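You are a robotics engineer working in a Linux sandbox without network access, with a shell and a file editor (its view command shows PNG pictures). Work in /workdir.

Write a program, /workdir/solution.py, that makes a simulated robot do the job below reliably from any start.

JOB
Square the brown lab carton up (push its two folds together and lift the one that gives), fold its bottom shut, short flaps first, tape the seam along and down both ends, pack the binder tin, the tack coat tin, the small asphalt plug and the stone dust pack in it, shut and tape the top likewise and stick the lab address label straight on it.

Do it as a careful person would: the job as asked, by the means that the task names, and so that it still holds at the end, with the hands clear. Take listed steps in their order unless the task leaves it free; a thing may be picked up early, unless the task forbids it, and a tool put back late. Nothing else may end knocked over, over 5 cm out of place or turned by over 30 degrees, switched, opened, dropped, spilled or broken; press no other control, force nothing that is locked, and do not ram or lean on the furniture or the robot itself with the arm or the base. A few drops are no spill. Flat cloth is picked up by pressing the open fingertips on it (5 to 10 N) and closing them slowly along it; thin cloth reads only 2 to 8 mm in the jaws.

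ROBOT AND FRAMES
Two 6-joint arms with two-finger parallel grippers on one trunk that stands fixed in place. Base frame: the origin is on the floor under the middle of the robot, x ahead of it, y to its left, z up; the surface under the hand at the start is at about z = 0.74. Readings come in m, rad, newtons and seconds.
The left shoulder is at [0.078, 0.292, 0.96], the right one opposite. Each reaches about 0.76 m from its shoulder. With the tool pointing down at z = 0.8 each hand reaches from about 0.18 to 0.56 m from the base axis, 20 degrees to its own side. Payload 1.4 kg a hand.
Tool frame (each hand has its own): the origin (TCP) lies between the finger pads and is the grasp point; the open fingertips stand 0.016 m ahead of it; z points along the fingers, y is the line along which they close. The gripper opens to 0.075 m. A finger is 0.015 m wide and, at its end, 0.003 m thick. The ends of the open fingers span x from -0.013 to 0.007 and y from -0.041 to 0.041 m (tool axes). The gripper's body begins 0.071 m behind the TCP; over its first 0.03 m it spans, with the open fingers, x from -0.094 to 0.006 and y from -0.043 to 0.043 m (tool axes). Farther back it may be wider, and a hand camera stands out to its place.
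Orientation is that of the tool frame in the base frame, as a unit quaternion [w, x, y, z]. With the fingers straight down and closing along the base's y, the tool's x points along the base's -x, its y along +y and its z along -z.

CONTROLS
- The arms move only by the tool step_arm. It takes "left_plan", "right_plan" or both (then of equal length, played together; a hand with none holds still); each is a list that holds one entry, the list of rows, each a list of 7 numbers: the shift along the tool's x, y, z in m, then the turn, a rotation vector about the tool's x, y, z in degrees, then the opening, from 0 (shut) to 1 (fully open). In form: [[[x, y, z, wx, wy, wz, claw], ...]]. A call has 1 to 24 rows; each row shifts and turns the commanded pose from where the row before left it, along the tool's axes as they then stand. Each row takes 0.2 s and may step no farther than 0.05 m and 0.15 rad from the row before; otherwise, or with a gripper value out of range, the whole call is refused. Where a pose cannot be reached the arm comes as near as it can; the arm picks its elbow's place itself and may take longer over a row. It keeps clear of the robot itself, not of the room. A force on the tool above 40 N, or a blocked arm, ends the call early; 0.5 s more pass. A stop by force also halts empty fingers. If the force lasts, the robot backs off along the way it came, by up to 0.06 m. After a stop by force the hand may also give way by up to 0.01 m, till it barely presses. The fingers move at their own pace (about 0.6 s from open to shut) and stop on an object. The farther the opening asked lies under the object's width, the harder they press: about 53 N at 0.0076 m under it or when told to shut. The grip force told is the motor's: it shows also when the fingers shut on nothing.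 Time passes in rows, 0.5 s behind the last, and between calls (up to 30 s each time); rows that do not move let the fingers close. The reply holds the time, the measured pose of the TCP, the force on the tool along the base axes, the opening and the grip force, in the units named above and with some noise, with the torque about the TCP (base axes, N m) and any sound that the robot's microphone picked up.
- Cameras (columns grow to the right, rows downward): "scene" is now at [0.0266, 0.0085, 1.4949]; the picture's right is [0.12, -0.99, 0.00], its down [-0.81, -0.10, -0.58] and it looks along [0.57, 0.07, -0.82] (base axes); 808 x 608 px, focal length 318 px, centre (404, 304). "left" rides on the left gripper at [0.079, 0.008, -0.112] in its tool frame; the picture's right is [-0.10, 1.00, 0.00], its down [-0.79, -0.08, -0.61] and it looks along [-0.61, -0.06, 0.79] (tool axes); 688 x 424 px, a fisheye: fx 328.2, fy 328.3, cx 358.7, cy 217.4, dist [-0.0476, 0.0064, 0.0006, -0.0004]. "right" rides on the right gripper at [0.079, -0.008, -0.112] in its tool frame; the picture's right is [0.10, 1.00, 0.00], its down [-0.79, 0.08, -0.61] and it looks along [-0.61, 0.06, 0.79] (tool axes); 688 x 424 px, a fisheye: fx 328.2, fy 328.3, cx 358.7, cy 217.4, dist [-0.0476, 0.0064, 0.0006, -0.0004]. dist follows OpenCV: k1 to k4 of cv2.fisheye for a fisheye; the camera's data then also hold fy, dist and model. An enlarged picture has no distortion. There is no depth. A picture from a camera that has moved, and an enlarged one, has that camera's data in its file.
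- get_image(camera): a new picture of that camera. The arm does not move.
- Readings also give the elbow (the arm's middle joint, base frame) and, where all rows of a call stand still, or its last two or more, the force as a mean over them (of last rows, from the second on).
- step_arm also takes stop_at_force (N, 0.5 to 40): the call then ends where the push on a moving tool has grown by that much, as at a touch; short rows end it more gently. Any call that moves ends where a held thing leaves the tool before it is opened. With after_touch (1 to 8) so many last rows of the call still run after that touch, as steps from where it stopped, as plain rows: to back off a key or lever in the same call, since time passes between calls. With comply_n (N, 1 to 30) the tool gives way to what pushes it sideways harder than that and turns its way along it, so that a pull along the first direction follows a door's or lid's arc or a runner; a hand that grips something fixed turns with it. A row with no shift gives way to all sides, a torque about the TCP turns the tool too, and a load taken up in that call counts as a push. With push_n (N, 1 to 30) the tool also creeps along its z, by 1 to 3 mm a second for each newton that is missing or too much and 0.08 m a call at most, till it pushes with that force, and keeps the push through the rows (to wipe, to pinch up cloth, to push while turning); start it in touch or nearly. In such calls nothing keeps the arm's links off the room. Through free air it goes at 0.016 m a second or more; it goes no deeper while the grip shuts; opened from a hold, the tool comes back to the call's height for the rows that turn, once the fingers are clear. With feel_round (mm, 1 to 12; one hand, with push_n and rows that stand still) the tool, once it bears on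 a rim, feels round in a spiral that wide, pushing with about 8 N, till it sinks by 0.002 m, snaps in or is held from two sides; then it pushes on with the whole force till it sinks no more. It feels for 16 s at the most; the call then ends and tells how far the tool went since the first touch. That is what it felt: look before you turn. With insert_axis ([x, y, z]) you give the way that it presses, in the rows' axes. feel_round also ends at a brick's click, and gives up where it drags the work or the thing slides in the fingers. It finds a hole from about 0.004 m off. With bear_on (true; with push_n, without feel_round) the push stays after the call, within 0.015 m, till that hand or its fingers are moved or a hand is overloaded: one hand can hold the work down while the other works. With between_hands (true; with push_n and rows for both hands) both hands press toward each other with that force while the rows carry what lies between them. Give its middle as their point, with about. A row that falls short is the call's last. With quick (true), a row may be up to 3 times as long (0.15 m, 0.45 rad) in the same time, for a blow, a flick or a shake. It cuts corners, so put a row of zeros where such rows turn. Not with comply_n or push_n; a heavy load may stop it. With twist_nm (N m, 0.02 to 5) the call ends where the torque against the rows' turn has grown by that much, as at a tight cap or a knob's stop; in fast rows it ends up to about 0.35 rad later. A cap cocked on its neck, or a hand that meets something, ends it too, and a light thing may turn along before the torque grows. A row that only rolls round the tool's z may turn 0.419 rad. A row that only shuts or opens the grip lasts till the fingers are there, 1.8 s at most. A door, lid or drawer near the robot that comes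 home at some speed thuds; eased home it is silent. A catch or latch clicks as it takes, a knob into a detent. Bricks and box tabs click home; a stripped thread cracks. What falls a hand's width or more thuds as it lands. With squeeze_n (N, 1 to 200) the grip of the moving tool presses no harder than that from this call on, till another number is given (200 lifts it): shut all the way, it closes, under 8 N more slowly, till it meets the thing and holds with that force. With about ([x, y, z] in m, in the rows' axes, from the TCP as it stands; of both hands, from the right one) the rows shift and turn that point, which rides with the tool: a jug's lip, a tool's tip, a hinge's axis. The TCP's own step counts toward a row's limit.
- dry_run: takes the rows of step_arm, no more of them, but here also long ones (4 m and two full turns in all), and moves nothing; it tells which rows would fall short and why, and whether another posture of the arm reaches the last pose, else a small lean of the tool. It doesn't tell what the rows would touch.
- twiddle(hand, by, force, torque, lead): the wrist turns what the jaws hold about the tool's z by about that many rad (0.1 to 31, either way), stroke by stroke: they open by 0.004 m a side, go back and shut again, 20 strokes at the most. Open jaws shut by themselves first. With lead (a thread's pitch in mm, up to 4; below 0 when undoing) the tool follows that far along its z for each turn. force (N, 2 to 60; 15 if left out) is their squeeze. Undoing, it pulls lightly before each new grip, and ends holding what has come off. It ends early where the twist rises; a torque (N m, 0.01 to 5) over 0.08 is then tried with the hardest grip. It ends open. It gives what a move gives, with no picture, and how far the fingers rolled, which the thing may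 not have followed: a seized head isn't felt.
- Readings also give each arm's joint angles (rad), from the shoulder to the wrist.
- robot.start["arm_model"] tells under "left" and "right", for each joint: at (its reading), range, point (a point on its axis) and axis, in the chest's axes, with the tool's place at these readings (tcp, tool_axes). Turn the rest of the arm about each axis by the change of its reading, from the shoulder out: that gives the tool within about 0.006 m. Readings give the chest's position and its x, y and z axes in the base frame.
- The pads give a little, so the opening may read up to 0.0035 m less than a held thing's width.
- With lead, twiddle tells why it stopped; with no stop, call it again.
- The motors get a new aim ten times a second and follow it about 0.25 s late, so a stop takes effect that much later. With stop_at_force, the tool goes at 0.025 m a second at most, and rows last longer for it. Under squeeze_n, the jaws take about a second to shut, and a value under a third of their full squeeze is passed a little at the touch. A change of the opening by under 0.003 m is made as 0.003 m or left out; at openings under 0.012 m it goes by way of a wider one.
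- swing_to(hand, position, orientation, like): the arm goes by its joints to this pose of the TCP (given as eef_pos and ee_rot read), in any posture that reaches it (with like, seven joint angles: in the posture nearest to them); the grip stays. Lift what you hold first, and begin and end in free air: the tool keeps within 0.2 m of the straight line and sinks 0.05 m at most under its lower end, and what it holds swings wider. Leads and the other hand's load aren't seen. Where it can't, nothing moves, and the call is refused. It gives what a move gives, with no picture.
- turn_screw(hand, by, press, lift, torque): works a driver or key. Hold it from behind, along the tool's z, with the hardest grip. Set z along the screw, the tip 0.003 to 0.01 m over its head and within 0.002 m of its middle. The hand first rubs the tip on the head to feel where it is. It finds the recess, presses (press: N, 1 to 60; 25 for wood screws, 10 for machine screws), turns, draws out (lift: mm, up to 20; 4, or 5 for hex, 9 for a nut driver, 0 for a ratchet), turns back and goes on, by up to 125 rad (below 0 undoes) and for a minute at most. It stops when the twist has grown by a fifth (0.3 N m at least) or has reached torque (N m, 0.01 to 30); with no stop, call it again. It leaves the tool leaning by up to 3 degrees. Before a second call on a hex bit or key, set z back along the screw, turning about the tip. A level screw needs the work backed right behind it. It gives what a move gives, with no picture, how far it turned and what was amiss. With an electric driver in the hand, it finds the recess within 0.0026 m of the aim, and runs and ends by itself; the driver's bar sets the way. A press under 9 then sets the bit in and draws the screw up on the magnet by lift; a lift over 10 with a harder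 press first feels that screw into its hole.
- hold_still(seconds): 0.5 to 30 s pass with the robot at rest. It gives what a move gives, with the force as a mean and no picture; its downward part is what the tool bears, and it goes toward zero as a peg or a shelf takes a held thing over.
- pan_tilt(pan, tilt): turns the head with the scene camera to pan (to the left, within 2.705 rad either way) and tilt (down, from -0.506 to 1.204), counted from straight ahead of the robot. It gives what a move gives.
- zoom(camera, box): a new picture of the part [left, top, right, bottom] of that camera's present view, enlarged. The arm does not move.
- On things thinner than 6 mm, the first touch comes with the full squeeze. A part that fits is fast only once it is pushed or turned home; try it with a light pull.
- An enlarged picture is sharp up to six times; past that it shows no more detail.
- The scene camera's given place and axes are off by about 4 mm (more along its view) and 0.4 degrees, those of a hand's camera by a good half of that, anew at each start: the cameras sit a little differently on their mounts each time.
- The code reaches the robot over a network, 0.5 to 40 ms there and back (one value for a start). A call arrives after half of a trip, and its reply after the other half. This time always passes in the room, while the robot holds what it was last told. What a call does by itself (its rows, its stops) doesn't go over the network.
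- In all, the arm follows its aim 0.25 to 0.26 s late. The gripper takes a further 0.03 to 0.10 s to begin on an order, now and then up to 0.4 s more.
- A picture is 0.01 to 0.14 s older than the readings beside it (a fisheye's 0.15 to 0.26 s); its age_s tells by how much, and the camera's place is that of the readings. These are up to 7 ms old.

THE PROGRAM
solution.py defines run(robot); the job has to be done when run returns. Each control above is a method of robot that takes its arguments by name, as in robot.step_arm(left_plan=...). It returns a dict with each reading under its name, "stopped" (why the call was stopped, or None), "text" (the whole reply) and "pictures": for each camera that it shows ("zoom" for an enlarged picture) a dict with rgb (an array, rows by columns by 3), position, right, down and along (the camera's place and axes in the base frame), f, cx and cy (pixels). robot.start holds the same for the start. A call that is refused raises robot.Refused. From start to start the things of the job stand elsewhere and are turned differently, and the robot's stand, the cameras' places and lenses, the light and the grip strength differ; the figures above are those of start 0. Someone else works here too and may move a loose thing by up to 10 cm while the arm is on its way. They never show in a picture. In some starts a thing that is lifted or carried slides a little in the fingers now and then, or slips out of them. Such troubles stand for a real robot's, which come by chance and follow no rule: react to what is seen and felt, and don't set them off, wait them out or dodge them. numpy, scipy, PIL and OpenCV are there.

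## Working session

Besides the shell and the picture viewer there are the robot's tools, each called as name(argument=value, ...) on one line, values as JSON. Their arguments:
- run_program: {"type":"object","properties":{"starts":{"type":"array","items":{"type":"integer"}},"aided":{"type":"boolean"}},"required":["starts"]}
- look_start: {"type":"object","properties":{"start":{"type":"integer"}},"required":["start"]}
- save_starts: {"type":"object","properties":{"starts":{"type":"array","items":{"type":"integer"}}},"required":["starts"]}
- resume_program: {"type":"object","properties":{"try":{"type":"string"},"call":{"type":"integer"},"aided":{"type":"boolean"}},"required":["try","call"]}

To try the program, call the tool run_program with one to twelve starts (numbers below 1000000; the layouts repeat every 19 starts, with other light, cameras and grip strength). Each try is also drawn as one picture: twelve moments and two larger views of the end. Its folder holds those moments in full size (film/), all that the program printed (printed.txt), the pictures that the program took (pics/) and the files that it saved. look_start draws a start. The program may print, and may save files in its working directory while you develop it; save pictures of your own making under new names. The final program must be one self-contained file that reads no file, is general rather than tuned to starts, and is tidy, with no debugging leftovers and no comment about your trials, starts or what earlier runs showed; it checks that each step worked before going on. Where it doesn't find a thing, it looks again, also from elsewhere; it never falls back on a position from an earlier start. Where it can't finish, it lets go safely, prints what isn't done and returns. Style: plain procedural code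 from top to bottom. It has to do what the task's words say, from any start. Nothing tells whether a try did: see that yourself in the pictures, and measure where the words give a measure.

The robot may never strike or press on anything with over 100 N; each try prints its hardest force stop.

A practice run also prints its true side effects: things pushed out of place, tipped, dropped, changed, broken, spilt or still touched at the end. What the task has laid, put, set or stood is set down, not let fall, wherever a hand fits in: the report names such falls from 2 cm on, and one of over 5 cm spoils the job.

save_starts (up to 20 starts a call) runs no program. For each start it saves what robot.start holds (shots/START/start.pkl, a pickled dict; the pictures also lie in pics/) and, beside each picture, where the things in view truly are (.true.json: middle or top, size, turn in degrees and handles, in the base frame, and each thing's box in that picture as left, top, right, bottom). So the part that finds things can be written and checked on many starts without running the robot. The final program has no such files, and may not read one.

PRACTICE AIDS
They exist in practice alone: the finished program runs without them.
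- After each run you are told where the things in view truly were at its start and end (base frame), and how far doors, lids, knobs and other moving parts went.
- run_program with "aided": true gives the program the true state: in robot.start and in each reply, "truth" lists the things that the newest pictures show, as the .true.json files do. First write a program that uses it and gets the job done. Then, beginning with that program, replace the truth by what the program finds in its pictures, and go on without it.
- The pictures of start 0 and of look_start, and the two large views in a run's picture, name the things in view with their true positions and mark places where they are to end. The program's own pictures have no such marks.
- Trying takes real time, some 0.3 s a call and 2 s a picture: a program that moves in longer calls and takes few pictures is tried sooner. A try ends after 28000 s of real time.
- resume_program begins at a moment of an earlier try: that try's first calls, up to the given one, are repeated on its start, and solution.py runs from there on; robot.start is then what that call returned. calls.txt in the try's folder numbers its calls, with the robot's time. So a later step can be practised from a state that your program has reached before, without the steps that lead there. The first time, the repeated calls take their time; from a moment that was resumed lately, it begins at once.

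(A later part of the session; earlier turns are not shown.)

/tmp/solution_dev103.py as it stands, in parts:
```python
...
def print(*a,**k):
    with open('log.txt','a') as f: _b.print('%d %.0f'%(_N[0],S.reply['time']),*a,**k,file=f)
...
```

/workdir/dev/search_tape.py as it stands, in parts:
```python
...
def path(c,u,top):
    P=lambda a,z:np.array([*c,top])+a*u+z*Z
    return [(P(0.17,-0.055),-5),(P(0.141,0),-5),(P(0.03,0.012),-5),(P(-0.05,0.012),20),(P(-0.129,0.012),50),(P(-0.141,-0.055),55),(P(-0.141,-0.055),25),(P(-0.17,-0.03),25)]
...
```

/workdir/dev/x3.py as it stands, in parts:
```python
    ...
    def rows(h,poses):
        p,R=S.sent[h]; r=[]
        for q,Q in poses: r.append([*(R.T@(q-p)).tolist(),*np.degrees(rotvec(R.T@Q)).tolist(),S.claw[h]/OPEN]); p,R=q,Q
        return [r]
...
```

run_program(starts=[259,260,261,262,263,264,265,266,267,268,269,270])

```text
start 259: the program ran to its end; ended at 1481 s after 844 calls; force stops 0; side effects: none; picture: runs/112_start259/film.png
truly, at the start (base frame, m): binder tin middle [0.532, 0.199, 0.758], turned -29.0 degrees; brown lab carton inside top [0.237, 0.151, 0.828], turned -84.0 degrees; tack coat tin middle [0.542, -0.246, 0.758], turned -83.0 degrees; small asphalt plug middle [0.532, 0.101, 0.759], turned -101.0 degrees; stone dust pack middle [0.634, 0.309, 0.757], turned -11.0 degrees; lab address label middle [0.377, 0.385, 0.815], turned -95.0 degrees; brown lab carton back wall middle [0.3, -0.013, 0.752], turned to 178.0 degrees (shut 90.0, open 0.0); brown lab carton back bottom flap middle [0.206, -0.023, 0.752], turned to 0.0 degrees (shut 90.0, open 0.0); brown lab carton back top flap middle [0.393, -0.004, 0.752], turned to 0.0 degrees (shut 90.0, open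 0.0); brown lab carton front bottom flap middle [0.188, 0.146, 0.742], turned to 0.0 degrees (shut 90.0, open 0.0); brown lab carton left wall middle [0.278, 0.195, 0.749], turned to 2.0 degrees (shut 90.0, open 0.0); label feeder middle [0.403, 0.382, 0.777], turned -95.0 degrees; brown lab carton front top flap middle [0.375, 0.165, 0.742], turned to 0.0 degrees (shut 90.0, open 0.0); brown lab carton left top flap middle [0.367, 0.205, 0.749], turned to 0.0 degrees (shut 90.0, open 0.0); brown lab carton left bottom flap middle [0.188, 0.186, 0.749], turned to 0.0 degrees (shut 90.0, open 0.0); red tape gun middle [0.314, -0.261, 0.769], turned 8.0 degrees
truly, at the end (base frame, m): brown lab carton middle [0.48, -0.008, 0.793], turned -91.0 degrees; lab address label middle [0.351, -0.005, 0.845], turned 179.0 degrees; label feeder middle [0.403, 0.382, 0.777], turned -95.0 degrees; red tape gun middle [0.319, -0.262, 0.769], turned 8.0 degrees
truly, parts that move: brown lab carton back wall turns from 90 (shut) to 0 (open) degrees: 178 at the start, 45 to 178 on the way, 90.6 at the end; brown lab carton back bottom flap turns from 90 (shut) to 0 (open) degrees: 0 at the start, 0 to 90.3 on the way, 89.9 at the end; brown lab carton back top flap turns from 90 (shut) to 0 (open) degrees: 0 at the start, 0 to 90.4 on the way, 90.2 at the end; brown lab carton front bottom flap turns from 90 (shut) to 0 (open) degrees: 0 at the start, 0 to 90.3 on the way, 90 at the end; brown lab carton left wall turns from 90 (shut) to 0 (open) degrees: 2 at the start, 2 to 135 on the way, 89.4 at the end; brown lab carton front top flap turns from 90 (shut) to 0 (open) degrees: 0 at the start, -1 to 90.3 on the way, 90.1 at the end; brown lab carton left top flap turns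 from 90 (shut) to 0 (open) degrees: 0 at the start, 0 to 150.9 on the way, 91.1 at the end; brown lab carton left bottom flap turns from 90 (shut) to 0 (open) degrees: 0 at the start, 0 to 149.2 on the way, 89.7 at the end
pack: the move was stopped: stopped in row 8 (left hand): the held thing left the tool; the commanded pose is now the measured one
withdraw: the binder tin slipped out of the fingers
pack: the small asphalt plug was not gripped

start 260: the program ran to its end; ended at 1352 s after 745 calls; force stops 0; side effects: none; picture: runs/112_start260/film.png
truly, at the start (base frame, m): binder tin middle [0.473, 0.306, 0.758], turned -99.0 degrees; brown lab carton inside top [0.257, 0.147, 0.828], turned -78.0 degrees; tack coat tin middle [0.552, -0.271, 0.758], turned -71.0 degrees; small asphalt plug middle [0.519, 0.143, 0.759], turned -48.0 degrees; stone dust pack middle [0.46, 0.507, 0.757], turned 3.0 degrees; lab address label middle [0.289, 0.402, 0.815], turned -126.0 degrees; brown lab carton back bottom flap middle [0.245, -0.03, 0.752], turned to 0.0 degrees (shut 90.0, open 0.0); brown lab carton back wall middle [0.336, -0.01, 0.752], turned to 178.0 degrees (shut 90.0, open 0.0); brown lab carton back top flap middle [0.428, 0.01, 0.752], turned to 0.0 degrees (shut 90.0, open 0.0); brown lab carton front bottom flap middle [0.209, 0.136, 0.742], turned to 0.0 degrees (shut 90.0, open 0.0); label feeder middle [0.31, 0.387, 0.777], turned -126.0 degrees; brown lab carton left bottom flap middle [0.204, 0.176, 0.749], turned to 0.0 degrees (shut 90.0, open 0.0); brown lab carton left wall middle [0.292, 0.195, 0.749], turned to 2.0 degrees (shut 90.0, open 0.0); brown lab carton left top flap middle [0.38, 0.214, 0.749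], turned to 0.0 degrees (shut 90.0, open 0.0); brown lab carton front top flap middle [0.392, 0.176, 0.742], turned to 0.0 degrees (shut 90.0, open 0.0); red tape gun middle [0.319, -0.267, 0.769], turned 12.0 degrees
truly, at the end (base frame, m): brown lab carton middle [0.478, 0.001, 0.793], turned -91.0 degrees; brown lab carton inside top [0.392, 0.001, 0.748], turned -91.0 degrees; lab address label middle [0.354, 0.008, 0.845], turned 179.0 degrees; label feeder middle [0.31, 0.387, 0.777], turned -126.0 degrees; red tape gun middle [0.313, -0.267, 0.769], turned 12.0 degrees
truly, parts that move: brown lab carton back bottom flap turns from 90 (shut) to 0 (open) degrees: 0 at the start, 0 to 90.3 on the way, 89.9 at the end; brown lab carton back wall turns from 90 (shut) to 0 (open) degrees: 178 at the start, 45 to 178 on the way, 91.2 at the end; brown lab carton back top flap turns from 90 (shut) to 0 (open) degrees: 0 at the start, 0 to 90.5 on the way, 90.2 at the end; brown lab carton front bottom flap turns from 90 (shut) to 0 (open) degrees: 0 at the start, 0 to 90.5 on the way, 90 at the end; brown lab carton left bottom flap turns from 90 (shut) to 0 (open) degrees: 0 at the start, 0 to 155.1 on the way, 89.9 at the end; brown lab carton left wall turns from 90 (shut) to 0 (open) degrees: 2 at the start, 2 to 135 on the way, 88.8 at the end; brown lab carton left top flap turns from 90 (shut) to 0 (open) degrees: 0 at the start, 0 to 156.8 on the way, 94.9 at the end; brown lab carton front top flap turns from 90 (shut) to 0 (open) degrees: 0 at the start, -0.8 to 90.5 on the way, 90.3 at the end

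start 261: the program ran to its end; ended at 1436 s after 792 calls; force stops 0; side effects: none; picture: runs/112_start261/film.png
truly, at the start (base frame, m): binder tin middle [0.556, -0.017, 0.758], turned -48.0 degrees; brown lab carton inside top [0.274, -0.002, 0.828], turned -90.0 degrees; tack coat tin middle [0.63, -0.575, 0.758], turned 38.0 degrees; small asphalt plug middle [0.633, -0.367, 0.759], turned -10.0 degrees; stone dust pack middle [0.588, 0.238, 0.757], turned 1.0 degrees; lab address label middle [0.357, 0.256, 0.815], turned -98.0 degrees; brown lab carton left bottom flap middle [0.229, 0.038, 0.749], turned to 0.0 degrees (shut 90.0, open 0.0); brown lab carton left wall middle [0.319, 0.038, 0.749], turned to 2.0 degrees (shut 90.0, open 0.0); brown lab carton front bottom flap middle [0.225, -0.002, 0.742], turned to 0.0 degrees (shut 90.0, open 0.0); brown lab carton left top flap middle [0.409, 0.037, 0.749], turned to 0.0 degrees (shut 90.0, open 0.0); red tape gun middle [0.362, -0.389, 0.769], turned 8.0 degrees; label feeder middle [0.382, 0.252, 0.777], turned -98.0 degrees; brown lab carton front top flap middle [0.413, -0.003, 0.742], turned to 0.0 degrees (shut 90.0, open 0.0); brown lab carton back bottom flap middle [0.224, -0.172, 0.752], turned to 0.0 degrees (shut 90.0, open 0.0); brown lab carton back wall middle [0.317, -0.172, 0.752], turned to 178.0 degrees (shut 90.0, open 0.0); brown lab carton right bottom flap middle [0.227, -0.212, 0.745], turned to -0.0 degrees (shut 90.0, open 0.0)
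truly, at the end (base frame, m): brown lab carton middle [0.481, -0.023, 0.793], turned -90.0 degrees; lab address label middle [0.351, -0.013, 0.845], turned 179.0 degrees; red tape gun middle [0.367, -0.394, 0.769], turned 10.0 degrees; label feeder middle [0.382, 0.252, 0.777], turned -98.0 degrees
truly, parts that move: brown lab carton left bottom flap turns from 90 (shut) to 0 (open) degrees: 0 at the start, 0 to 151.2 on the way, 89.7 at the end; brown lab carton left wall turns from 90 (shut) to 0 (open) degrees: 2 at the start, 2 to 135 on the way, 90.4 at the end; brown lab carton front bottom flap turns from 90 (shut) to 0 (open) degrees: 0 at the start, 0 to 90.3 on the way, 90 at the end; brown lab carton left top flap turns from 90 (shut) to 0 (open) degrees: 0 at the start, 0 to 152.7 on the way, 92.1 at the end; brown lab carton front top flap turns from 90 (shut) to 0 (open) degrees: 0 at the start, -1.4 to 90.3 on the way, 90.2 at the end; brown lab carton back bottom flap turns from 90 (shut) to 0 (open) degrees: 0 at the start, 0 to 90.3 on the way, 89.9 at the end; brown lab carton back wall turns from 90 (shut) to 0 (open) degrees: 178 at the start, 45 to 178 on the way, 89.6 at the end; brown lab carton right bottom flap turns from 90 (shut) to 0 (open) degrees: -0 at the start, -0 to 144.9 on the way, 89.7 at the end
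pack: the stone dust pack is no longer where it was
pack: no free way was found for the arm

start 262: the program ran to its end; ended at 1336 s after 753 calls; force stops 0; side effects: none; picture: runs/112_start262/film.png
truly, at the start (base frame, m): brown lab carton middle [0.371, 0.133, 0.742], turned -97.0 degrees; binder tin middle [0.568, 0.136, 0.758], turned -117.0 degrees; brown lab carton inside top [0.327, 0.138, 0.828], turned -97.0 degrees; tack coat tin middle [0.683, -0.219, 0.758], turned -133.0 degrees; small asphalt plug middle [0.639, -0.422, 0.759], turned 140.0 degrees; stone dust pack middle [0.604, 0.483, 0.757], turned 136.0 degrees; lab address label middle [0.438, 0.444, 0.815], turned -106.0 degrees; brown lab carton back bottom flap middle [0.258, -0.025, 0.752], turned to 0.0 degrees (shut 90.0, open 0.0); brown lab carton back wall middle [0.351, -0.036, 0.752], turned to 178.0 degrees (shut 90.0, open 0.0); brown lab carton back top flap middle [0.444, -0.047, 0.752], turned to 0.0 degrees (shut 90.0, open 0.0); red tape gun middle [0.37, -0.275, 0.769], turned 10.0 degrees; brown lab carton front bottom flap middle [0.278, 0.144, 0.742], turned to 0.0 degrees (shut 90.0, open 0.0); brown lab carton left bottom flap middle [0.286, 0.183, 0.749], turned to 0.0 degrees (shut 90.0, open 0.0); label feeder middle [0.463, 0.437, 0.777], turned -106.0 degrees; brown lab carton left wall middle [0.376, 0.173, 0.749], turned to 2.0 degrees (shut 90.0, open 0.0); brown lab carton front top flap middle [0.464, 0.122, 0.742], turned to 0.0 degrees (shut 90.0, open 0.0)
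truly, at the end (base frame, m): brown lab carton middle [0.478, -0.025, 0.792], turned -91.0 degrees; lab address label middle [0.35, -0.019, 0.845], turned 177.0 degrees; label feeder middle [0.463, 0.437, 0.777], turned -106.0 degrees; red tape gun middle [0.368, -0.28, 0.769], turned 10.0 degrees
truly, parts that move: brown lab carton back bottom flap turns from 90 (shut) to 0 (open) degrees: 0 at the start, 0 to 90.3 on the way, 90 at the end; brown lab carton back wall turns from 90 (shut) to 0 (open) degrees: 178 at the start, 45 to 178 on the way, 91 at the end; brown lab carton back top flap turns from 90 (shut) to 0 (open) degrees: 0 at the start, -0.7 to 90.5 on the way, 90.3 at the end; brown lab carton front bottom flap turns from 90 (shut) to 0 (open) degrees: 0 at the start, 0 to 90.3 on the way, 90 at the end; brown lab carton left bottom flap turns from 90 (shut) to 0 (open) degrees: 0 at the start, 0 to 152.9 on the way, 89.7 at the end; brown lab carton left wall turns from 90 (shut) to 0 (open) degrees: 2 at the start, 2 to 135 on the way, 89 at the end; brown lab carton front top flap turns from 90 (shut) to 0 (open) degrees: 0 at the start, -0.6 to 90.5 on the way, 90.3 at the end; brown lab carton left top flap turns from 90 (shut) to 0 (open) degrees: 0 at the start, 0 to 157.1 on the way, 95.1 at the end

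start 263: the program ran to its end; ended at 1364 s after 776 calls; force stops 0; side effects: none; picture: runs/112_start263/film.png
truly, at the start (base frame, m): binder tin middle [0.312, 0.409, 0.758], turned 113.0 degrees; brown lab carton inside top [0.365, 0.135, 0.828], turned -90.0 degrees; tack coat tin middle [0.579, -0.419, 0.758], turned -116.0 degrees; small asphalt plug middle [0.667, -0.263, 0.759], turned -162.0 degrees; stone dust pack middle [0.609, 0.333, 0.757], turned -176.0 degrees; lab address label middle [0.405, 0.38, 0.815], turned -90.0 degrees; brown lab carton back bottom flap middle [0.316, -0.035, 0.752], turned to 0.0 degrees (shut 90.0, open 0.0); brown lab carton left bottom flap middle [0.32, 0.175, 0.749], turned to 0.0 degrees (shut 90.0, open 0.0); brown lab carton left wall middle [0.41, 0.175, 0.749], turned to 2.0 degrees (shut 90.0, open 0.0); brown lab carton front bottom flap middle [0.316, 0.135, 0.742], turned to 0.0 degrees (shut 90.0, open 0.0); brown lab carton back wall middle [0.41, -0.035, 0.752], turned to 178.0 degrees (shut 90.0, open 0.0); label feeder middle [0.431, 0.38, 0.777], turned -90.0 degrees; brown lab carton left top flap middle [0.5, 0.175, 0.749], turned to 0.0 degrees (shut 90.0, open 0.0); brown lab carton front top flap middle [0.504, 0.135, 0.742], turned to 0.0 degrees (shut 90.0, open 0.0); brown lab carton back top flap middle [0.504, -0.035, 0.752], turned to 0.0 degrees (shut 90.0, open 0.0); red tape gun middle [0.416, -0.271, 0.769], turned 10.0 degrees
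truly, at the end (base frame, m): brown lab carton middle [0.479, -0.021, 0.793], turned -91.0 degrees; lab address label middle [0.351, -0.022, 0.845], turned 179.0 degrees; label feeder middle [0.431, 0.38, 0.777], turned -90.0 degrees; red tape gun middle [0.414, -0.27, 0.769], turned 11.0 degrees
truly, parts that move: brown lab carton back bottom flap turns from 90 (shut) to 0 (open) degrees: 0 at the start, 0 to 90.3 on the way, 89.9 at the end; brown lab carton left bottom flap turns from 90 (shut) to 0 (open) degrees: 0 at the start, 0 to 153.6 on the way, 89.7 at the end; brown lab carton left wall turns from 90 (shut) to 0 (open) degrees: 2 at the start, 2 to 135 on the way, 88.8 at the end; brown lab carton front bottom flap turns from 90 (shut) to 0 (open) degrees: 0 at the start, 0 to 90.3 on the way, 90 at the end; brown lab carton back wall turns from 90 (shut) to 0 (open) degrees: 178 at the start, 45 to 178 on the way, 91.2 at the end; brown lab carton left top flap turns from 90 (shut) to 0 (open) degrees: 0 at the start, 0 to 157.4 on the way, 95.2 at the end; brown lab carton front top flap turns from 90 (shut) to 0 (open) degrees: 0 at the start, -2.8 to 90.5 on the way, 90.3 at the end; brown lab carton back top flap turns from 90 (shut) to 0 (open) degrees: 0 at the start, -0.1 to 90.4 on the way, 90.1 at the end
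tape_seam: the move was stopped: stopped in row 8 (right hand): the held thing left the tool; the commanded pose is now the measured one
withdraw: the gun slipped out of the fingers
pack: a hand is held up

start 264: the program ran to its end; ended at 1384 s after 777 calls; force stops 0; side effects: none; picture: runs/112_start264/film.png
truly, at the start (base frame, m): brown lab carton middle [0.32, 0.037, 0.742], turned -88.0 degrees; binder tin middle [0.544, 0.196, 0.758], turned -95.0 degrees; brown lab carton inside top [0.275, 0.035, 0.828], turned -88.0 degrees; tack coat tin middle [0.454, -0.572, 0.758], turned 105.0 degrees; small asphalt plug middle [0.574, 0.062, 0.759], turned 178.0 degrees; stone dust pack middle [0.644, 0.352, 0.757], turned 139.0 degrees; lab address label middle [0.388, 0.285, 0.815], turned -55.0 degrees; brown lab carton back wall middle [0.327, -0.132, 0.752], turned to 178.0 degrees (shut 90.0, open 0.0); label feeder middle [0.409, 0.3, 0.777], turned -55.0 degrees; brown lab carton back bottom flap middle [0.233, -0.136, 0.752], turned to 0.0 degrees (shut 90.0, open 0.0); brown lab carton back top flap middle [0.421, -0.129, 0.752], turned to 0.0 degrees (shut 90.0, open 0.0); brown lab carton left wall middle [0.318, 0.077, 0.749], turned to 2.0 degrees (shut 90.0, open 0.0); brown lab carton front bottom flap middle [0.226, 0.033, 0.742], turned to 0.0 degrees (shut 90.0, open 0.0); brown lab carton front top flap middle [0.414, 0.041, 0.742], turned to 0.0 degrees (shut 90.0, open 0.0); brown lab carton left top flap middle [0.408, 0.081, 0.749], turned to 0.0 degrees (shut 90.0, open 0.0); brown lab carton left bottom flap middle [0.228, 0.074, 0.749], turned to 0.0 degrees (shut 90.0, open 0.0)
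truly, at the end (base frame, m): brown lab carton middle [0.454, -0.056, 0.792], turned -89.0 degrees; brown lab carton inside top [0.367, -0.059, 0.748], turned -89.0 degrees; lab address label middle [0.327, -0.057, 0.845], turned 179.0 degrees; red tape gun middle [0.355, -0.334, 0.769], turned 13.0 degrees; label feeder middle [0.409, 0.3, 0.777], turned -55.0 degrees
truly, parts that move: brown lab carton back wall turns from 90 (shut) to 0 (open) degrees: 178 at the start, 45 to 178 on the way, 91.2 at the end; brown lab carton back bottom flap turns from 90 (shut) to 0 (open) degrees: 0 at the start, 0 to 90.3 on the way, 90 at the end; brown lab carton back top flap turns from 90 (shut) to 0 (open) degrees: 0 at the start, -0.5 to 90.5 on the way, 90.2 at the end; brown lab carton left wall turns from 90 (shut) to 0 (open) degrees: 2 at the start, 2 to 135 on the way, 88.8 at the end; brown lab carton front bottom flap turns from 90 (shut) to 0 (open) degrees: 0 at the start, 0 to 90.4 on the way, 90 at the end; brown lab carton front top flap turns from 90 (shut) to 0 (open) degrees: 0 at the start, 0 to 90.5 on the way, 90.2 at the end; brown lab carton left top flap turns from 90 (shut) to 0 (open) degrees: 0 at the start, 0 to 155.8 on the way, 94.2 at the end; brown lab carton left bottom flap turns from 90 (shut) to 0 (open) degrees: 0 at the start, 0 to 154.2 on the way, 89.7 at the end
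pack: the move was stopped: stopped in row 6 (left hand): the held thing left the tool; the commanded pose is now the measured one
withdraw: the binder tin slipped out of the fingers
tape_seam: the move was stopped: stopped in row 6 (right hand): the held thing left the tool; the commanded pose is now the measured one
withdraw: the gun slipped out of the fingers

start 265: the program ran to its end; ended at 1380 s after 801 calls; force stops 0; side effects: none; picture: runs/112_start265/film.png
truly, at the start (base frame, m): binder tin middle [0.567, 0.276, 0.758], turned -70.0 degrees; brown lab carton inside top [0.265, 0.035, 0.828], turned -90.0 degrees; tack coat tin middle [0.532, -0.224, 0.758], turned 24.0 degrees; small asphalt plug middle [0.568, -0.425, 0.759], turned 172.0 degrees; stone dust pack middle [0.447, 0.361, 0.757], turned 159.0 degrees; lab address label middle [0.305, 0.28, 0.815], turned -90.0 degrees; red tape gun middle [0.316, -0.371, 0.769], turned 10.0 degrees; brown lab carton left wall middle [0.31, 0.075, 0.749], turned to 2.0 degrees (shut 90.0, open 0.0); label feeder middle [0.331, 0.28, 0.777], turned -90.0 degrees; brown lab carton left bottom flap middle [0.22, 0.075, 0.749], turned to 0.0 degrees (shut 90.0, open 0.0); brown lab carton left top flap middle [0.4, 0.075, 0.749], turned to 0.0 degrees (shut 90.0, open 0.0); brown lab carton front bottom flap middle [0.216, 0.035, 0.742], turned to 0.0 degrees (shut 90.0, open 0.0); brown lab carton front top flap middle [0.404, 0.035, 0.742], turned to 0.0 degrees (shut 90.0, open 0.0); brown lab carton right wall middle [0.31, -0.175, 0.745], turned to 2.0 degrees (shut 90.0, open 0.0); brown lab carton right bottom flap middle [0.22, -0.175, 0.745], turned to -0.0 degrees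 (shut 90.0, open 0.0); brown lab carton back wall middle [0.31, -0.135, 0.752], turned to 178.0 degrees (shut 90.0, open 0.0)
truly, at the end (base frame, m): brown lab carton middle [0.481, -0.041, 0.792], turned -91.0 degrees; lab address label middle [0.355, -0.042, 0.845], turned 179.0 degrees; red tape gun middle [0.315, -0.371, 0.769], turned 11.0 degrees; label feeder middle [0.331, 0.28, 0.777], turned -90.0 degrees
truly, parts that move: brown lab carton left wall turns from 90 (shut) to 0 (open) degrees: 2 at the start, 2 to 135 on the way, 89.7 at the end; brown lab carton left bottom flap turns from 90 (shut) to 0 (open) degrees: 0 at the start, 0 to 152 on the way, 89.7 at the end; brown lab carton left top flap turns from 90 (shut) to 0 (open) degrees: 0 at the start, 0 to 155.8 on the way, 94.2 at the end; brown lab carton front bottom flap turns from 90 (shut) to 0 (open) degrees: 0 at the start, 0 to 90.4 on the way, 90 at the end; brown lab carton front top flap turns from 90 (shut) to 0 (open) degrees: 0 at the start, -1.1 to 90.4 on the way, 90.2 at the end; brown lab carton right wall turns from 90 (shut) to 0 (open) degrees: 2 at the start, 2 to 135 on the way, 89.7 at the end; brown lab carton right bottom flap turns from 90 (shut) to 0 (open) degrees: -0 at the start, -0 to 144.8 on the way, 89.7 at the end; brown lab carton back wall turns from 90 (shut) to 0 (open) degrees: 178 at the start, 45 to 178 on the way, 90.3 at the end
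pack: the move was stopped: stopped in row 6 (left hand): the held thing left the tool; the commanded pose is now the measured one
withdraw: the stone dust pack slipped out of the fingers
return_gun: the move was stopped: stopped in row 5 (right hand): the held thing left the tool; the commanded pose is now the measured one
withdraw: the gun slipped out of the fingers

start 266: the program ran to its end; ended at 1384 s after 777 calls; force stops 0; side effects: none; picture: runs/112_start266/film.png
truly, at the start (base frame, m): binder tin middle [0.656, -0.006, 0.758], turned -77.0 degrees; brown lab carton inside top [0.402, 0.124, 0.828], turned -85.0 degrees; tack coat tin middle [0.732, -0.351, 0.758], turned 88.0 degrees; stone dust pack middle [0.672, 0.183, 0.757], turned 155.0 degrees; lab address label middle [0.392, 0.354, 0.815], turned -53.0 degrees; brown lab carton back bottom flap middle [0.367, -0.05, 0.752], turned to 0.0 degrees (shut 90.0, open 0.0); brown lab carton back wall middle [0.46, -0.042, 0.752], turned to 178.0 degrees (shut 90.0, open 0.0); brown lab carton left bottom flap middle [0.353, 0.16, 0.749], turned to 0.0 degrees (shut 90.0, open 0.0); brown lab carton front bottom flap middle [0.353, 0.12, 0.742], turned to 0.0 degrees (shut 90.0, open 0.0); brown lab carton left wall middle [0.443, 0.167, 0.749], turned to 2.0 degrees (shut 90.0, open 0.0); brown lab carton back top flap middle [0.554, -0.034, 0.752], turned to 0.0 degrees (shut 90.0, open 0.0); label feeder middle [0.413, 0.369, 0.777], turned -53.0 degrees; red tape gun middle [0.498, -0.247, 0.769], turned 6.0 degrees; brown lab carton left top flap middle [0.532, 0.175, 0.749], turned to 0.0 degrees (shut 90.0, open 0.0); brown lab carton front top flap middle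 [0.54, 0.135, 0.742], turned to 0.0 degrees (shut 90.0, open 0.0)
truly, at the end (base frame, m): brown lab carton middle [0.458, -0.014, 0.792], turned -90.0 degrees; lab address label middle [0.333, -0.018, 0.845], turned 180.0 degrees; label feeder middle [0.413, 0.369, 0.777], turned -53.0 degrees
truly, parts that move: brown lab carton back bottom flap turns from 90 (shut) to 0 (open) degrees: 0 at the start, 0 to 90.3 on the way, 89.9 at the end; brown lab carton back wall turns from 90 (shut) to 0 (open) degrees: 178 at the start, 45 to 178 on the way, 91.1 at the end; brown lab carton left bottom flap turns from 90 (shut) to 0 (open) degrees: 0 at the start, 0 to 155.3 on the way, 90.3 at the end; brown lab carton front bottom flap turns from 90 (shut) to 0 (open) degrees: 0 at the start, 0 to 90.4 on the way, 90 at the end; brown lab carton left wall turns from 90 (shut) to 0 (open) degrees: 2 at the start, 2 to 135 on the way, 88.9 at the end; brown lab carton back top flap turns from 90 (shut) to 0 (open) degrees: 0 at the start, 0 to 90.5 on the way, 90.2 at the end; brown lab carton left top flap turns from 90 (shut) to 0 (open) degrees: 0 at the start, 0 to 157.7 on the way, 95.4 at the end; brown lab carton front top flap turns from 90 (shut) to 0 (open) degrees: 0 at the start, -2.9 to 90.5 on the way, 90.3 at the end

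start 267: the program ran to its end; ended at 1353 s after 754 calls; force stops 0; side effects: none; picture: runs/112_start267/film.png
truly, at the start (base frame, m): binder tin middle [0.616, 0.18, 0.758], turned -126.0 degrees; brown lab carton inside top [0.365, 0.085, 0.828], turned -90.0 degrees; tack coat tin middle [0.627, -0.47, 0.758], turned 18.0 degrees; small asphalt plug middle [0.698, -0.364, 0.759], turned 2.0 degrees; stone dust pack middle [0.683, 0.318, 0.757], turned -74.0 degrees; lab address label middle [0.405, 0.33, 0.815], turned -90.0 degrees; brown lab carton left bottom flap middle [0.32, 0.125, 0.749], turned to 0.0 degrees (shut 90.0, open 0.0); brown lab carton back bottom flap middle [0.316, -0.085, 0.752], turned to 0.0 degrees (shut 90.0, open 0.0); brown lab carton front bottom flap middle [0.316, 0.085, 0.742], turned to 0.0 degrees (shut 90.0, open 0.0); brown lab carton left wall middle [0.41, 0.125, 0.749], turned to 2.0 degrees (shut 90.0, open 0.0); brown lab carton back wall middle [0.41, -0.085, 0.752], turned to 178.0 degrees (shut 90.0, open 0.0); label feeder middle [0.431, 0.33, 0.777], turned -90.0 degrees; brown lab carton left top flap middle [0.5, 0.125, 0.749], turned to 0.0 degrees (shut 90.0, open 0.0); brown lab carton front top flap middle [0.504, 0.085, 0.742], turned to 0.0 degrees (shut 90.0, open 0.0); brown lab carton back top flap middle [0.504, -0.085, 0.752], turned to 0.0 degrees (shut 90.0, open 0.0); red tape gun middle [0.416, -0.321, 0.769], turned 10.0 degrees
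truly, at the end (base frame, m): brown lab carton middle [0.484, -0.062, 0.792], turned -90.0 degrees; lab address label middle [0.352, -0.062, 0.845], turned 178.0 degrees; label feeder middle [0.431, 0.33, 0.777], turned -90.0 degrees; red tape gun middle [0.416, -0.322, 0.769], turned 11.0 degrees
truly, parts that move: brown lab carton left bottom flap turns from 90 (shut) to 0 (open) degrees: 0 at the start, 0 to 151.3 on the way, 89.8 at the end; brown lab carton back bottom flap turns from 90 (shut) to 0 (open) degrees: 0 at the start, 0 to 90.3 on the way, 90 at the end; brown lab carton front bottom flap turns from 90 (shut) to 0 (open) degrees: 0 at the start, 0 to 90.3 on the way, 90 at the end; brown lab carton left wall turns from 90 (shut) to 0 (open) degrees: 2 at the start, 2 to 135 on the way, 89.4 at the end; brown lab carton back wall turns from 90 (shut) to 0 (open) degrees: 178 at the start, 45 to 178 on the way, 90.6 at the end; brown lab carton left top flap turns from 90 (shut) to 0 (open) degrees: 0 at the start, 0 to 154.5 on the way, 93.4 at the end; brown lab carton front top flap turns from 90 (shut) to 0 (open) degrees: 0 at the start, -0.2 to 90.4 on the way, 90.2 at the end; brown lab carton back top flap turns from 90 (shut) to 0 (open) degrees: 0 at the start, 0 to 90.5 on the way, 90.2 at the end

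start 268: the program ran to its end; ended at 1351 s after 768 calls; force stops 0; side effects: none; picture: runs/112_start268/film.png
truly, at the start (base frame, m): brown lab carton middle [0.31, 0.185, 0.742], turned -90.0 degrees; binder tin middle [0.487, 0.138, 0.758], turned 17.0 degrees; brown lab carton inside top [0.265, 0.185, 0.828], turned -90.0 degrees; tack coat tin middle [0.569, -0.209, 0.758], turned -170.0 degrees; small asphalt plug middle [0.502, 0.033, 0.759], turned -97.0 degrees; stone dust pack middle [0.525, 0.234, 0.757], turned -141.0 degrees; lab address label middle [0.305, 0.43, 0.815], turned -90.0 degrees; label feeder middle [0.331, 0.43, 0.777], turned -90.0 degrees; red tape gun middle [0.316, -0.221, 0.769], turned 10.0 degrees; brown lab carton left wall middle [0.31, 0.225, 0.749], turned to 2.0 degrees (shut 90.0, open 0.0); brown lab carton left top flap middle [0.4, 0.225, 0.749], turned to 0.0 degrees (shut 90.0, open 0.0); brown lab carton left bottom flap middle [0.22, 0.225, 0.749], turned to 0.0 degrees (shut 90.0, open 0.0); brown lab carton front top flap middle [0.404, 0.185, 0.742], turned to 0.0 degrees (shut 90.0, open 0.0); brown lab carton front bottom flap middle [0.216, 0.185, 0.742], turned to 0.0 degrees (shut 90.0, open 0.0); brown lab carton right wall middle [0.31, -0.025, 0.745], turned to 2.0 degrees (shut 90.0, open 0.0); brown lab carton right bottom flap middle [0.22, -0.025, 0.745], turned to -0.0 degrees (shut 90.0, open 0.0)
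truly, at the end (base frame, m): brown lab carton middle [0.479, 0.037, 0.792], turned -90.0 degrees; lab address label middle [0.351, 0.038, 0.845], turned 179.0 degrees; label feeder middle [0.331, 0.43, 0.777], turned -90.0 degrees; red tape gun middle [0.317, -0.221, 0.769], turned 10.0 degrees
truly, parts that move: brown lab carton left wall turns from 90 (shut) to 0 (open) degrees: 2 at the start, 2 to 135 on the way, 89.7 at the end; brown lab carton left top flap turns from 90 (shut) to 0 (open) degrees: 0 at the start, 0 to 154.5 on the way, 93.5 at the end; brown lab carton left bottom flap turns from 90 (shut) to 0 (open) degrees: 0 at the start, 0 to 153.6 on the way, 89.7 at the end; brown lab carton front top flap turns from 90 (shut) to 0 (open) degrees: 0 at the start, -2.7 to 90.5 on the way, 90.2 at the end; brown lab carton front bottom flap turns from 90 (shut) to 0 (open) degrees: 0 at the start, 0 to 90.4 on the way, 90 at the end; brown lab carton right wall turns from 90 (shut) to 0 (open) degrees: 2 at the start, 2 to 135 on the way, 89.7 at the end; brown lab carton right bottom flap turns from 90 (shut) to 0 (open) degrees: -0 at the start, -0 to 144.9 on the way, 89.7 at the end; brown lab carton back top flap turns from 90 (shut) to 0 (open) degrees: 0 at the start, 0 to 90.5 on the way, 90.2 at the end

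start 269: the program ran to its end; ended at 1354 s after 758 calls; force stops 0; side effects: none; picture: runs/112_start269/film.png
truly, at the start (base frame, m): binder tin middle [0.54, 0.124, 0.758], turned 32.0 degrees; brown lab carton inside top [0.27, 0.059, 0.828], turned -87.0 degrees; tack coat tin middle [0.613, -0.465, 0.758], turned 55.0 degrees; small asphalt plug middle [0.649, -0.342, 0.759], turned 49.0 degrees; stone dust pack middle [0.528, 0.357, 0.757], turned -125.0 degrees; lab address label middle [0.306, 0.287, 0.815], turned -82.0 degrees; red tape gun middle [0.322, -0.344, 0.769], turned 6.0 degrees; brown lab carton left wall middle [0.313, 0.101, 0.749], turned to 2.0 degrees (shut 90.0, open 0.0); label feeder middle [0.331, 0.291, 0.777], turned -82.0 degrees; brown lab carton left bottom flap middle [0.223, 0.097, 0.749], turned to 0.0 degrees (shut 90.0, open 0.0); brown lab carton left top flap middle [0.403, 0.106, 0.749], turned to 0.0 degrees (shut 90.0, open 0.0); brown lab carton front bottom flap middle [0.221, 0.056, 0.742], turned to 0.0 degrees (shut 90.0, open 0.0); brown lab carton front top flap middle [0.409, 0.066, 0.742], turned to 0.0 degrees (shut 90.0, open 0.0); brown lab carton back wall middle [0.324, -0.108, 0.752], turned to 178.0 degrees (shut 90.0, open 0.0); brown lab carton right bottom flap middle [0.236, -0.153, 0.745], turned to -0.0 degrees (shut 90.0, open 0.0); brown lab carton back bottom flap middle [0.23, -0.113, 0.752], turned to 0.0 degrees (shut 90.0, open 0.0)
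truly, at the end (base frame, m): brown lab carton middle [0.5, -0.04, 0.792], turned -92.0 degrees; lab address label middle [0.369, -0.04, 0.845], turned 178.0 degrees; red tape gun middle [0.323, -0.343, 0.769], turned 6.0 degrees; label feeder middle [0.331, 0.291, 0.777], turned -82.0 degrees
truly, parts that move: brown lab carton left wall turns from 90 (shut) to 0 (open) degrees: 2 at the start, 2 to 135 on the way, 88.3 at the end; brown lab carton left bottom flap turns from 90 (shut) to 0 (open) degrees: 0 at the start, 0 to 150.1 on the way, 89.8 at the end; brown lab carton left top flap turns from 90 (shut) to 0 (open) degrees: 0 at the start, 0 to 152 on the way, 91.8 at the end; brown lab carton front bottom flap turns from 90 (shut) to 0 (open) degrees: 0 at the start, 0 to 90.3 on the way, 90 at the end; brown lab carton front top flap turns from 90 (shut) to 0 (open) degrees: 0 at the start, -1.3 to 90.4 on the way, 90.2 at the end; brown lab carton back wall turns from 90 (shut) to 0 (open) degrees: 178 at the start, 45 to 178 on the way, 91.7 at the end; brown lab carton right bottom flap turns from 90 (shut) to 0 (open) degrees: -0 at the start, -0 to 144.6 on the way, 89.7 at the end; brown lab carton back bottom flap turns from 90 (shut) to 0 (open) degrees: 0 at the start, 0 to 90.3 on the way, 89.9 at the end
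pack: the tack coat tin is no longer where it was

start 270: the program ran to its end; ended at 1446 s after 830 calls; force stops 0; side effects: none; picture: runs/112_start270/film.png
truly, at the start (base frame, m): binder tin middle [0.669, 0.335, 0.758], turned -121.0 degrees; brown lab carton inside top [0.365, 0.085, 0.828], turned -90.0 degrees; tack coat tin middle [0.685, -0.439, 0.758], turned 27.0 degrees; small asphalt plug middle [0.619, 0.047, 0.759], turned 9.0 degrees; stone dust pack middle [0.559, 0.416, 0.757], turned -168.0 degrees; lab address label middle [0.405, 0.33, 0.815], turned -90.0 degrees; brown lab carton back bottom flap middle [0.316, -0.085, 0.752], turned to 0.0 degrees (shut 90.0, open 0.0); brown lab carton back wall middle [0.41, -0.085, 0.752], turned to 178.0 degrees (shut 90.0, open 0.0); brown lab carton left bottom flap middle [0.32, 0.125, 0.749], turned to 0.0 degrees (shut 90.0, open 0.0); label feeder middle [0.431, 0.33, 0.777], turned -90.0 degrees; brown lab carton left wall middle [0.41, 0.125, 0.749], turned to 2.0 degrees (shut 90.0, open 0.0); brown lab carton front bottom flap middle [0.316, 0.085, 0.742], turned to 0.0 degrees (shut 90.0, open 0.0); brown lab carton back top flap middle [0.504, -0.085, 0.752], turned to 0.0 degrees (shut 90.0, open 0.0); brown lab carton left top flap middle [0.5, 0.125, 0.749], turned to 0.0 degrees (shut 90.0, open 0.0); brown lab carton front top flap middle [0.504, 0.085, 0.742], turned to 0.0 degrees (shut 90.0, open 0.0); red tape gun middle [0.416, -0.321, 0.769], turned 10.0 degrees
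truly, at the end (base frame, m): brown lab carton middle [0.481, -0.064, 0.793], turned -91.0 degrees; lab address label middle [0.352, -0.067, 0.845], turned 178.0 degrees; label feeder middle [0.431, 0.33, 0.777], turned -90.0 degrees; red tape gun middle [0.417, -0.323, 0.769], turned 11.0 degrees
truly, parts that move: brown lab carton back bottom flap turns from 90 (shut) to 0 (open) degrees: 0 at the start, 0 to 90.3 on the way, 89.9 at the end; brown lab carton back wall turns from 90 (shut) to 0 (open) degrees: 178 at the start, 45 to 178 on the way, 91.5 at the end; brown lab carton left bottom flap turns from 90 (shut) to 0 (open) degrees: 0 at the start, 0 to 153.9 on the way, 89.7 at the end; brown lab carton left wall turns from 90 (shut) to 0 (open) degrees: 2 at the start, 2 to 135 on the way, 88.5 at the end; brown lab carton front bottom flap turns from 90 (shut) to 0 (open) degrees: 0 at the start, 0 to 90.3 on the way, 90 at the end; brown lab carton back top flap turns from 90 (shut) to 0 (open) degrees: 0 at the start, -0.1 to 90.3 on the way, 90.2 at the end; brown lab carton left top flap turns from 90 (shut) to 0 (open) degrees: 0 at the start, 0 to 154 on the way, 93.1 at the end; brown lab carton front top flap turns from 90 (shut) to 0 (open) degrees: 0 at the start, -3.1 to 90.4 on the way, 90.2 at the end
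tape_seam: the move was stopped: stopped in row 7 (right hand): the held thing left the tool; the commanded pose is now the measured one
withdraw: the gun slipped out of the fingers
tape_seam: the gun does not lie right in the fingers
withdraw: the move was stopped: right hand out of reach, approached as far as the arm can: row 1 (row 1: the arm can't take that pose from this posture; short by 0.0 m and 0.052 rad)
withdraw: the gun slipped out of the fingers
tape_seam: the tape does not run down the right end
```

```bash
cd /workdir; cat dev/sheet.py | head -30; ls runs/112_start270/pics | grep png | tail -n 75 | tr '\n' ' '; python3 -c "
from PIL import Image
print(Image.open('runs/112_start270/film.png').size)"
```

```text
import sys,glob
from PIL import Image,ImageDraw
def sheet(files,out,cols=2,w=700):
    ims=[Image.open(f).convert('RGB') for f in files]
    ims=[i.resize((w,int(i.height*w/i.width)),Image.LANCZOS) for i in ims]
    rows=[ims[i:i+cols] for i in range(0,len(ims),cols)]
    W=Image.new('RGB',(w*cols,sum(max(i.height for i in r) for r in rows))); y=0;k=0
    for r in rows:
        for j,i in enumerate(r):
            ImageDraw.Draw(i).text((3,3),files[k].split('/')[-1][:-4],fill=(255,255,0)); W.paste(i,(j*w,y)); k+=1
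        y+=max(i.height for i in r)
    W.save(out)
if __name__=='__main__':
    sheet(sys.argv[3:],'/tmp/s.png',int(sys.argv[1]),int(sys.argv[2]))
518_zoom.png 521_right.png 547_zoom.png 548_scene.png 549_zoom.png 550_scene.png 551_zoom.png 554_left.png 571_scene.png 572_zoom.png 573_zoom.png 574_zoom.png 578_right.png 601_zoom.png 602_scene.png 603_zoom.png 613_zoom.png 624_zoom.png 634_scene.png 635_zoom.png 636_scene.png 637_zoom.png 646_scene.png 647_zoom.png 650_right.png 656_right.png 663_scene.png 664_zoom.png 665_zoom.png 666_scene.png 667_zoom.png 670_right.png 676_right.png 683_zoom.png 686_right.png 690_right.png 707_scene.png 708_zoom.png 709_zoom.png 710_scene.png 711_zoom.png 714_right.png 721_right.png 728_zoom.png 731_right.png 735_right.png 740_right.png 750_right.png 762_right.png 773_zoom.png 774_zoom.png 777_left.png 780_right.png 783_right.png 787_zoom.png 788_zoom.png 791_left.png 794_right.png 798_scene.png 799_zoom.png 802_left.png 816_zoom.png 817_zoom.png 821_zoom.png 839_zoom.png 840_zoom.png 841_scene.png 842_zoom.png 851_scene.png 852_zoom.png 853_scene.png 854_zoom.png 857_right.png 876_scene.png 877_zoom.png (1280, 1000)
```

View /workdir/runs/112_start270/film.png

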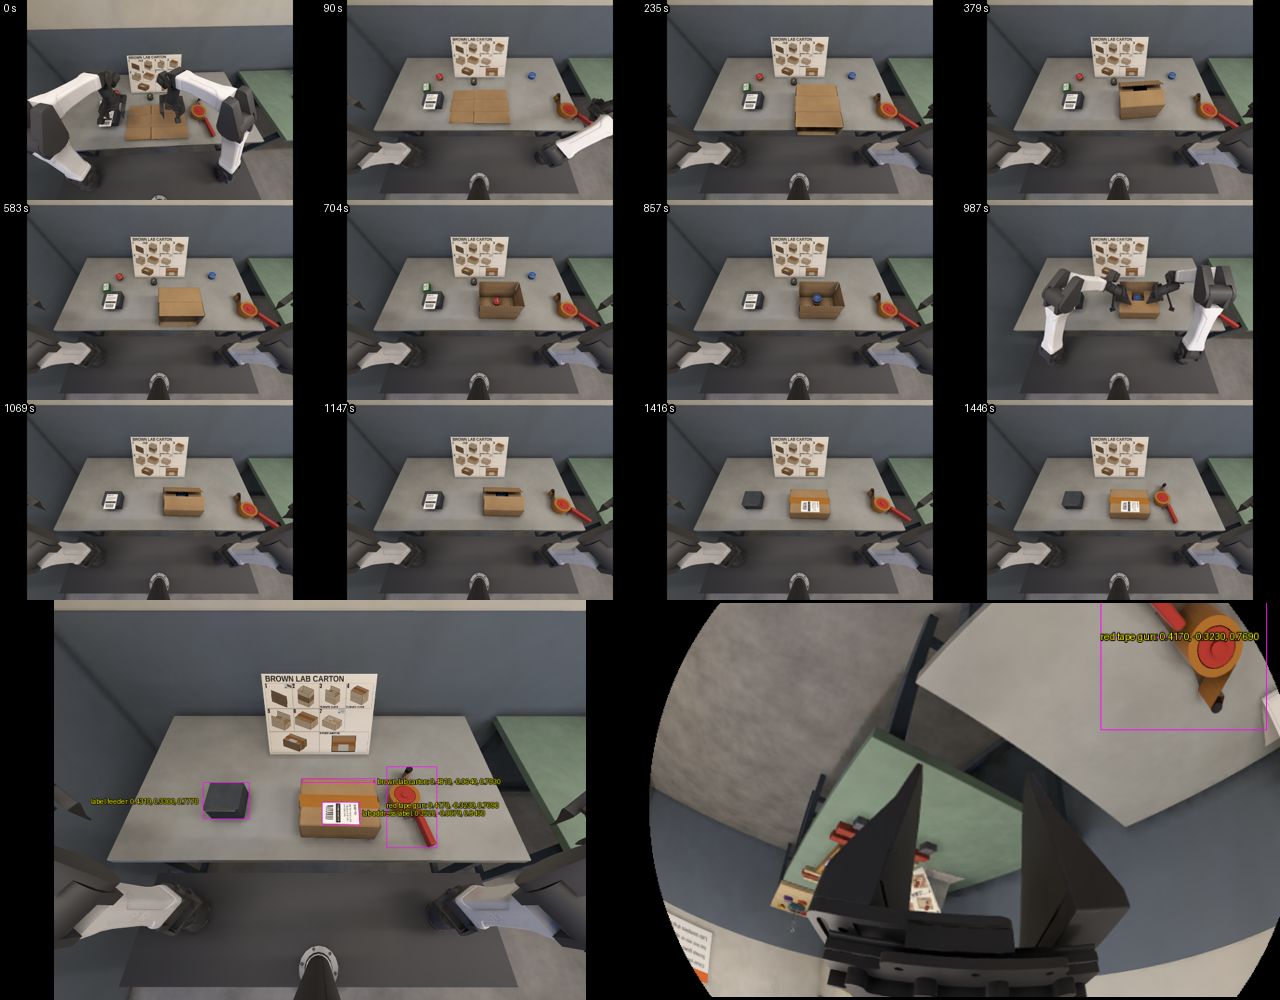

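```bash
cd /workdir; P=runs/112_start270/pics; python3 dev/sheet.py 3 560 $P/686_right.png $P/690_right.png $P/774_zoom.png $P/777_left.png $P/780_right.png $P/783_right.png $P/788_zoom.png $P/791_left.png $P/794_right.png
```

```text
(no output)
```

View /tmp/s.png

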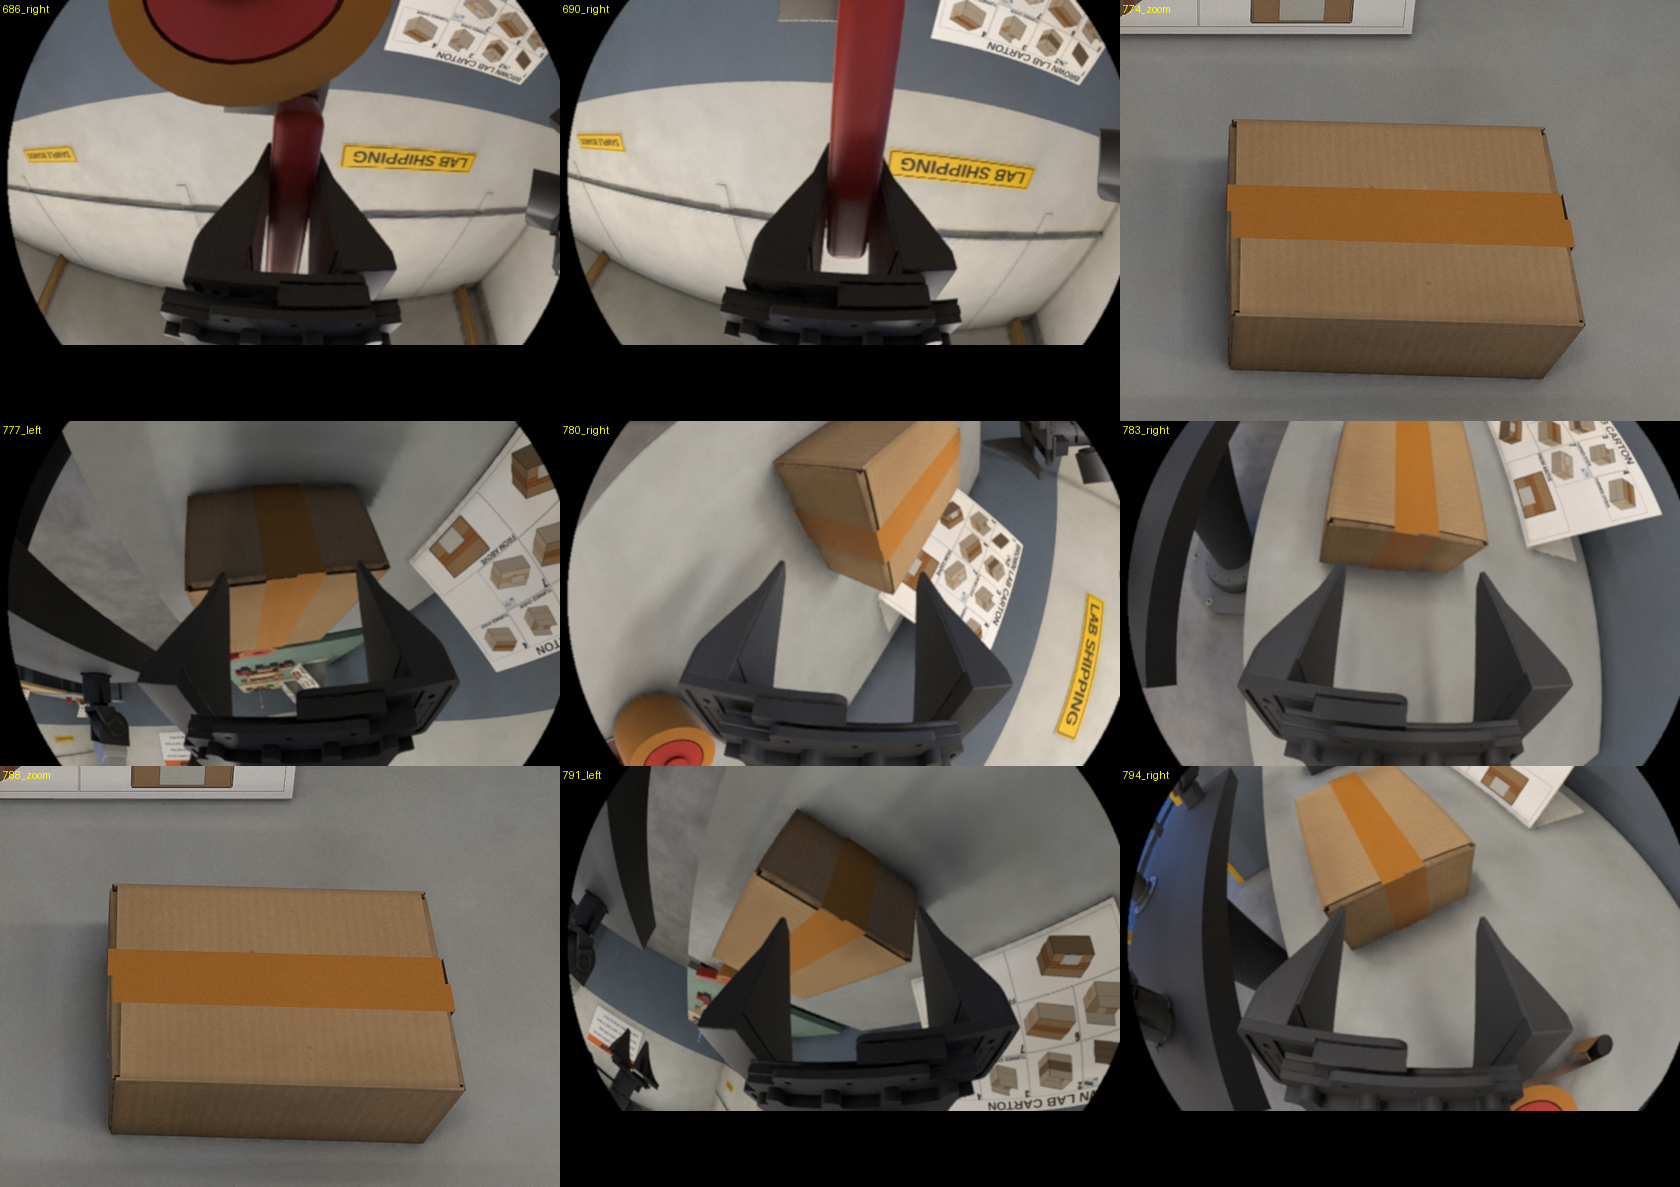

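```bash
cd /workdir; cat > dev/verify.py <<'EOF'
import sys,glob,os
from PIL import Image,ImageDraw
run=sys.argv[1]; starts=sys.argv[2:]; w,h=270,200; rows=[]
for s in starts:
    fs=sorted(glob.glob(f'/workdir/runs/{run}_start{s}/pics/*.png'),key=lambda f:int(os.path.basename(f).split('_')[0]))
    kind=[os.path.basename(f)[:-4].split('_')[1] for f in fs]
    checks=[i for i in range(2,len(fs)-2) if kind[i-2:i+1]==['zoom','zoom','left'] and 'right' in kind[i+1:i+3] and 'scene' not in kind[i+1:i+2] and 'zoom' not in kind[i+1:i+2]]
    pick=[]
    for i in (checks[0],checks[-1]):
        j=i
        while kind[j+1]=='left': j+=1
        k=j+1
        while kind[k+1]=='right': k+=1
        pick+=[fs[j],fs[k]] if i==checks[-1] else [fs[i-1],fs[j],fs[k]]
    ims=[Image.open(f).convert('RGB') for f in pick]
    ims=[i.crop((100,0,620,385)) if i.size==(688,424) else i for i in ims]
    ims.append(Image.open(f'/workdir/runs/{run}_start{s}/film.png').convert('RGB').crop((150,690,500,900)))
    row=Image.new('RGB',(w*6+60,h))
    for j,i in enumerate(ims): row.paste(i.resize((w+60*(j==5),h),Image.LANCZOS),(j*w,0))
    ImageDraw.Draw(row).text((3,3),s,fill=(255,255,0)); rows.append(row)
W=Image.new('RGB',(w*6+60,h*len(rows)))
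for k,r in enumerate(rows): W.paste(r,(0,k*h))
W.save('/tmp/v.png')
EOF
python3 dev/verify.py 112 259 260 261 262 263 264; cp /tmp/v.png /tmp/v1.png; python3 dev/verify.py 112 265 266 267 268 269 270; cp /tmp/v.png /tmp/v2.png
```

```text
(no output)
```

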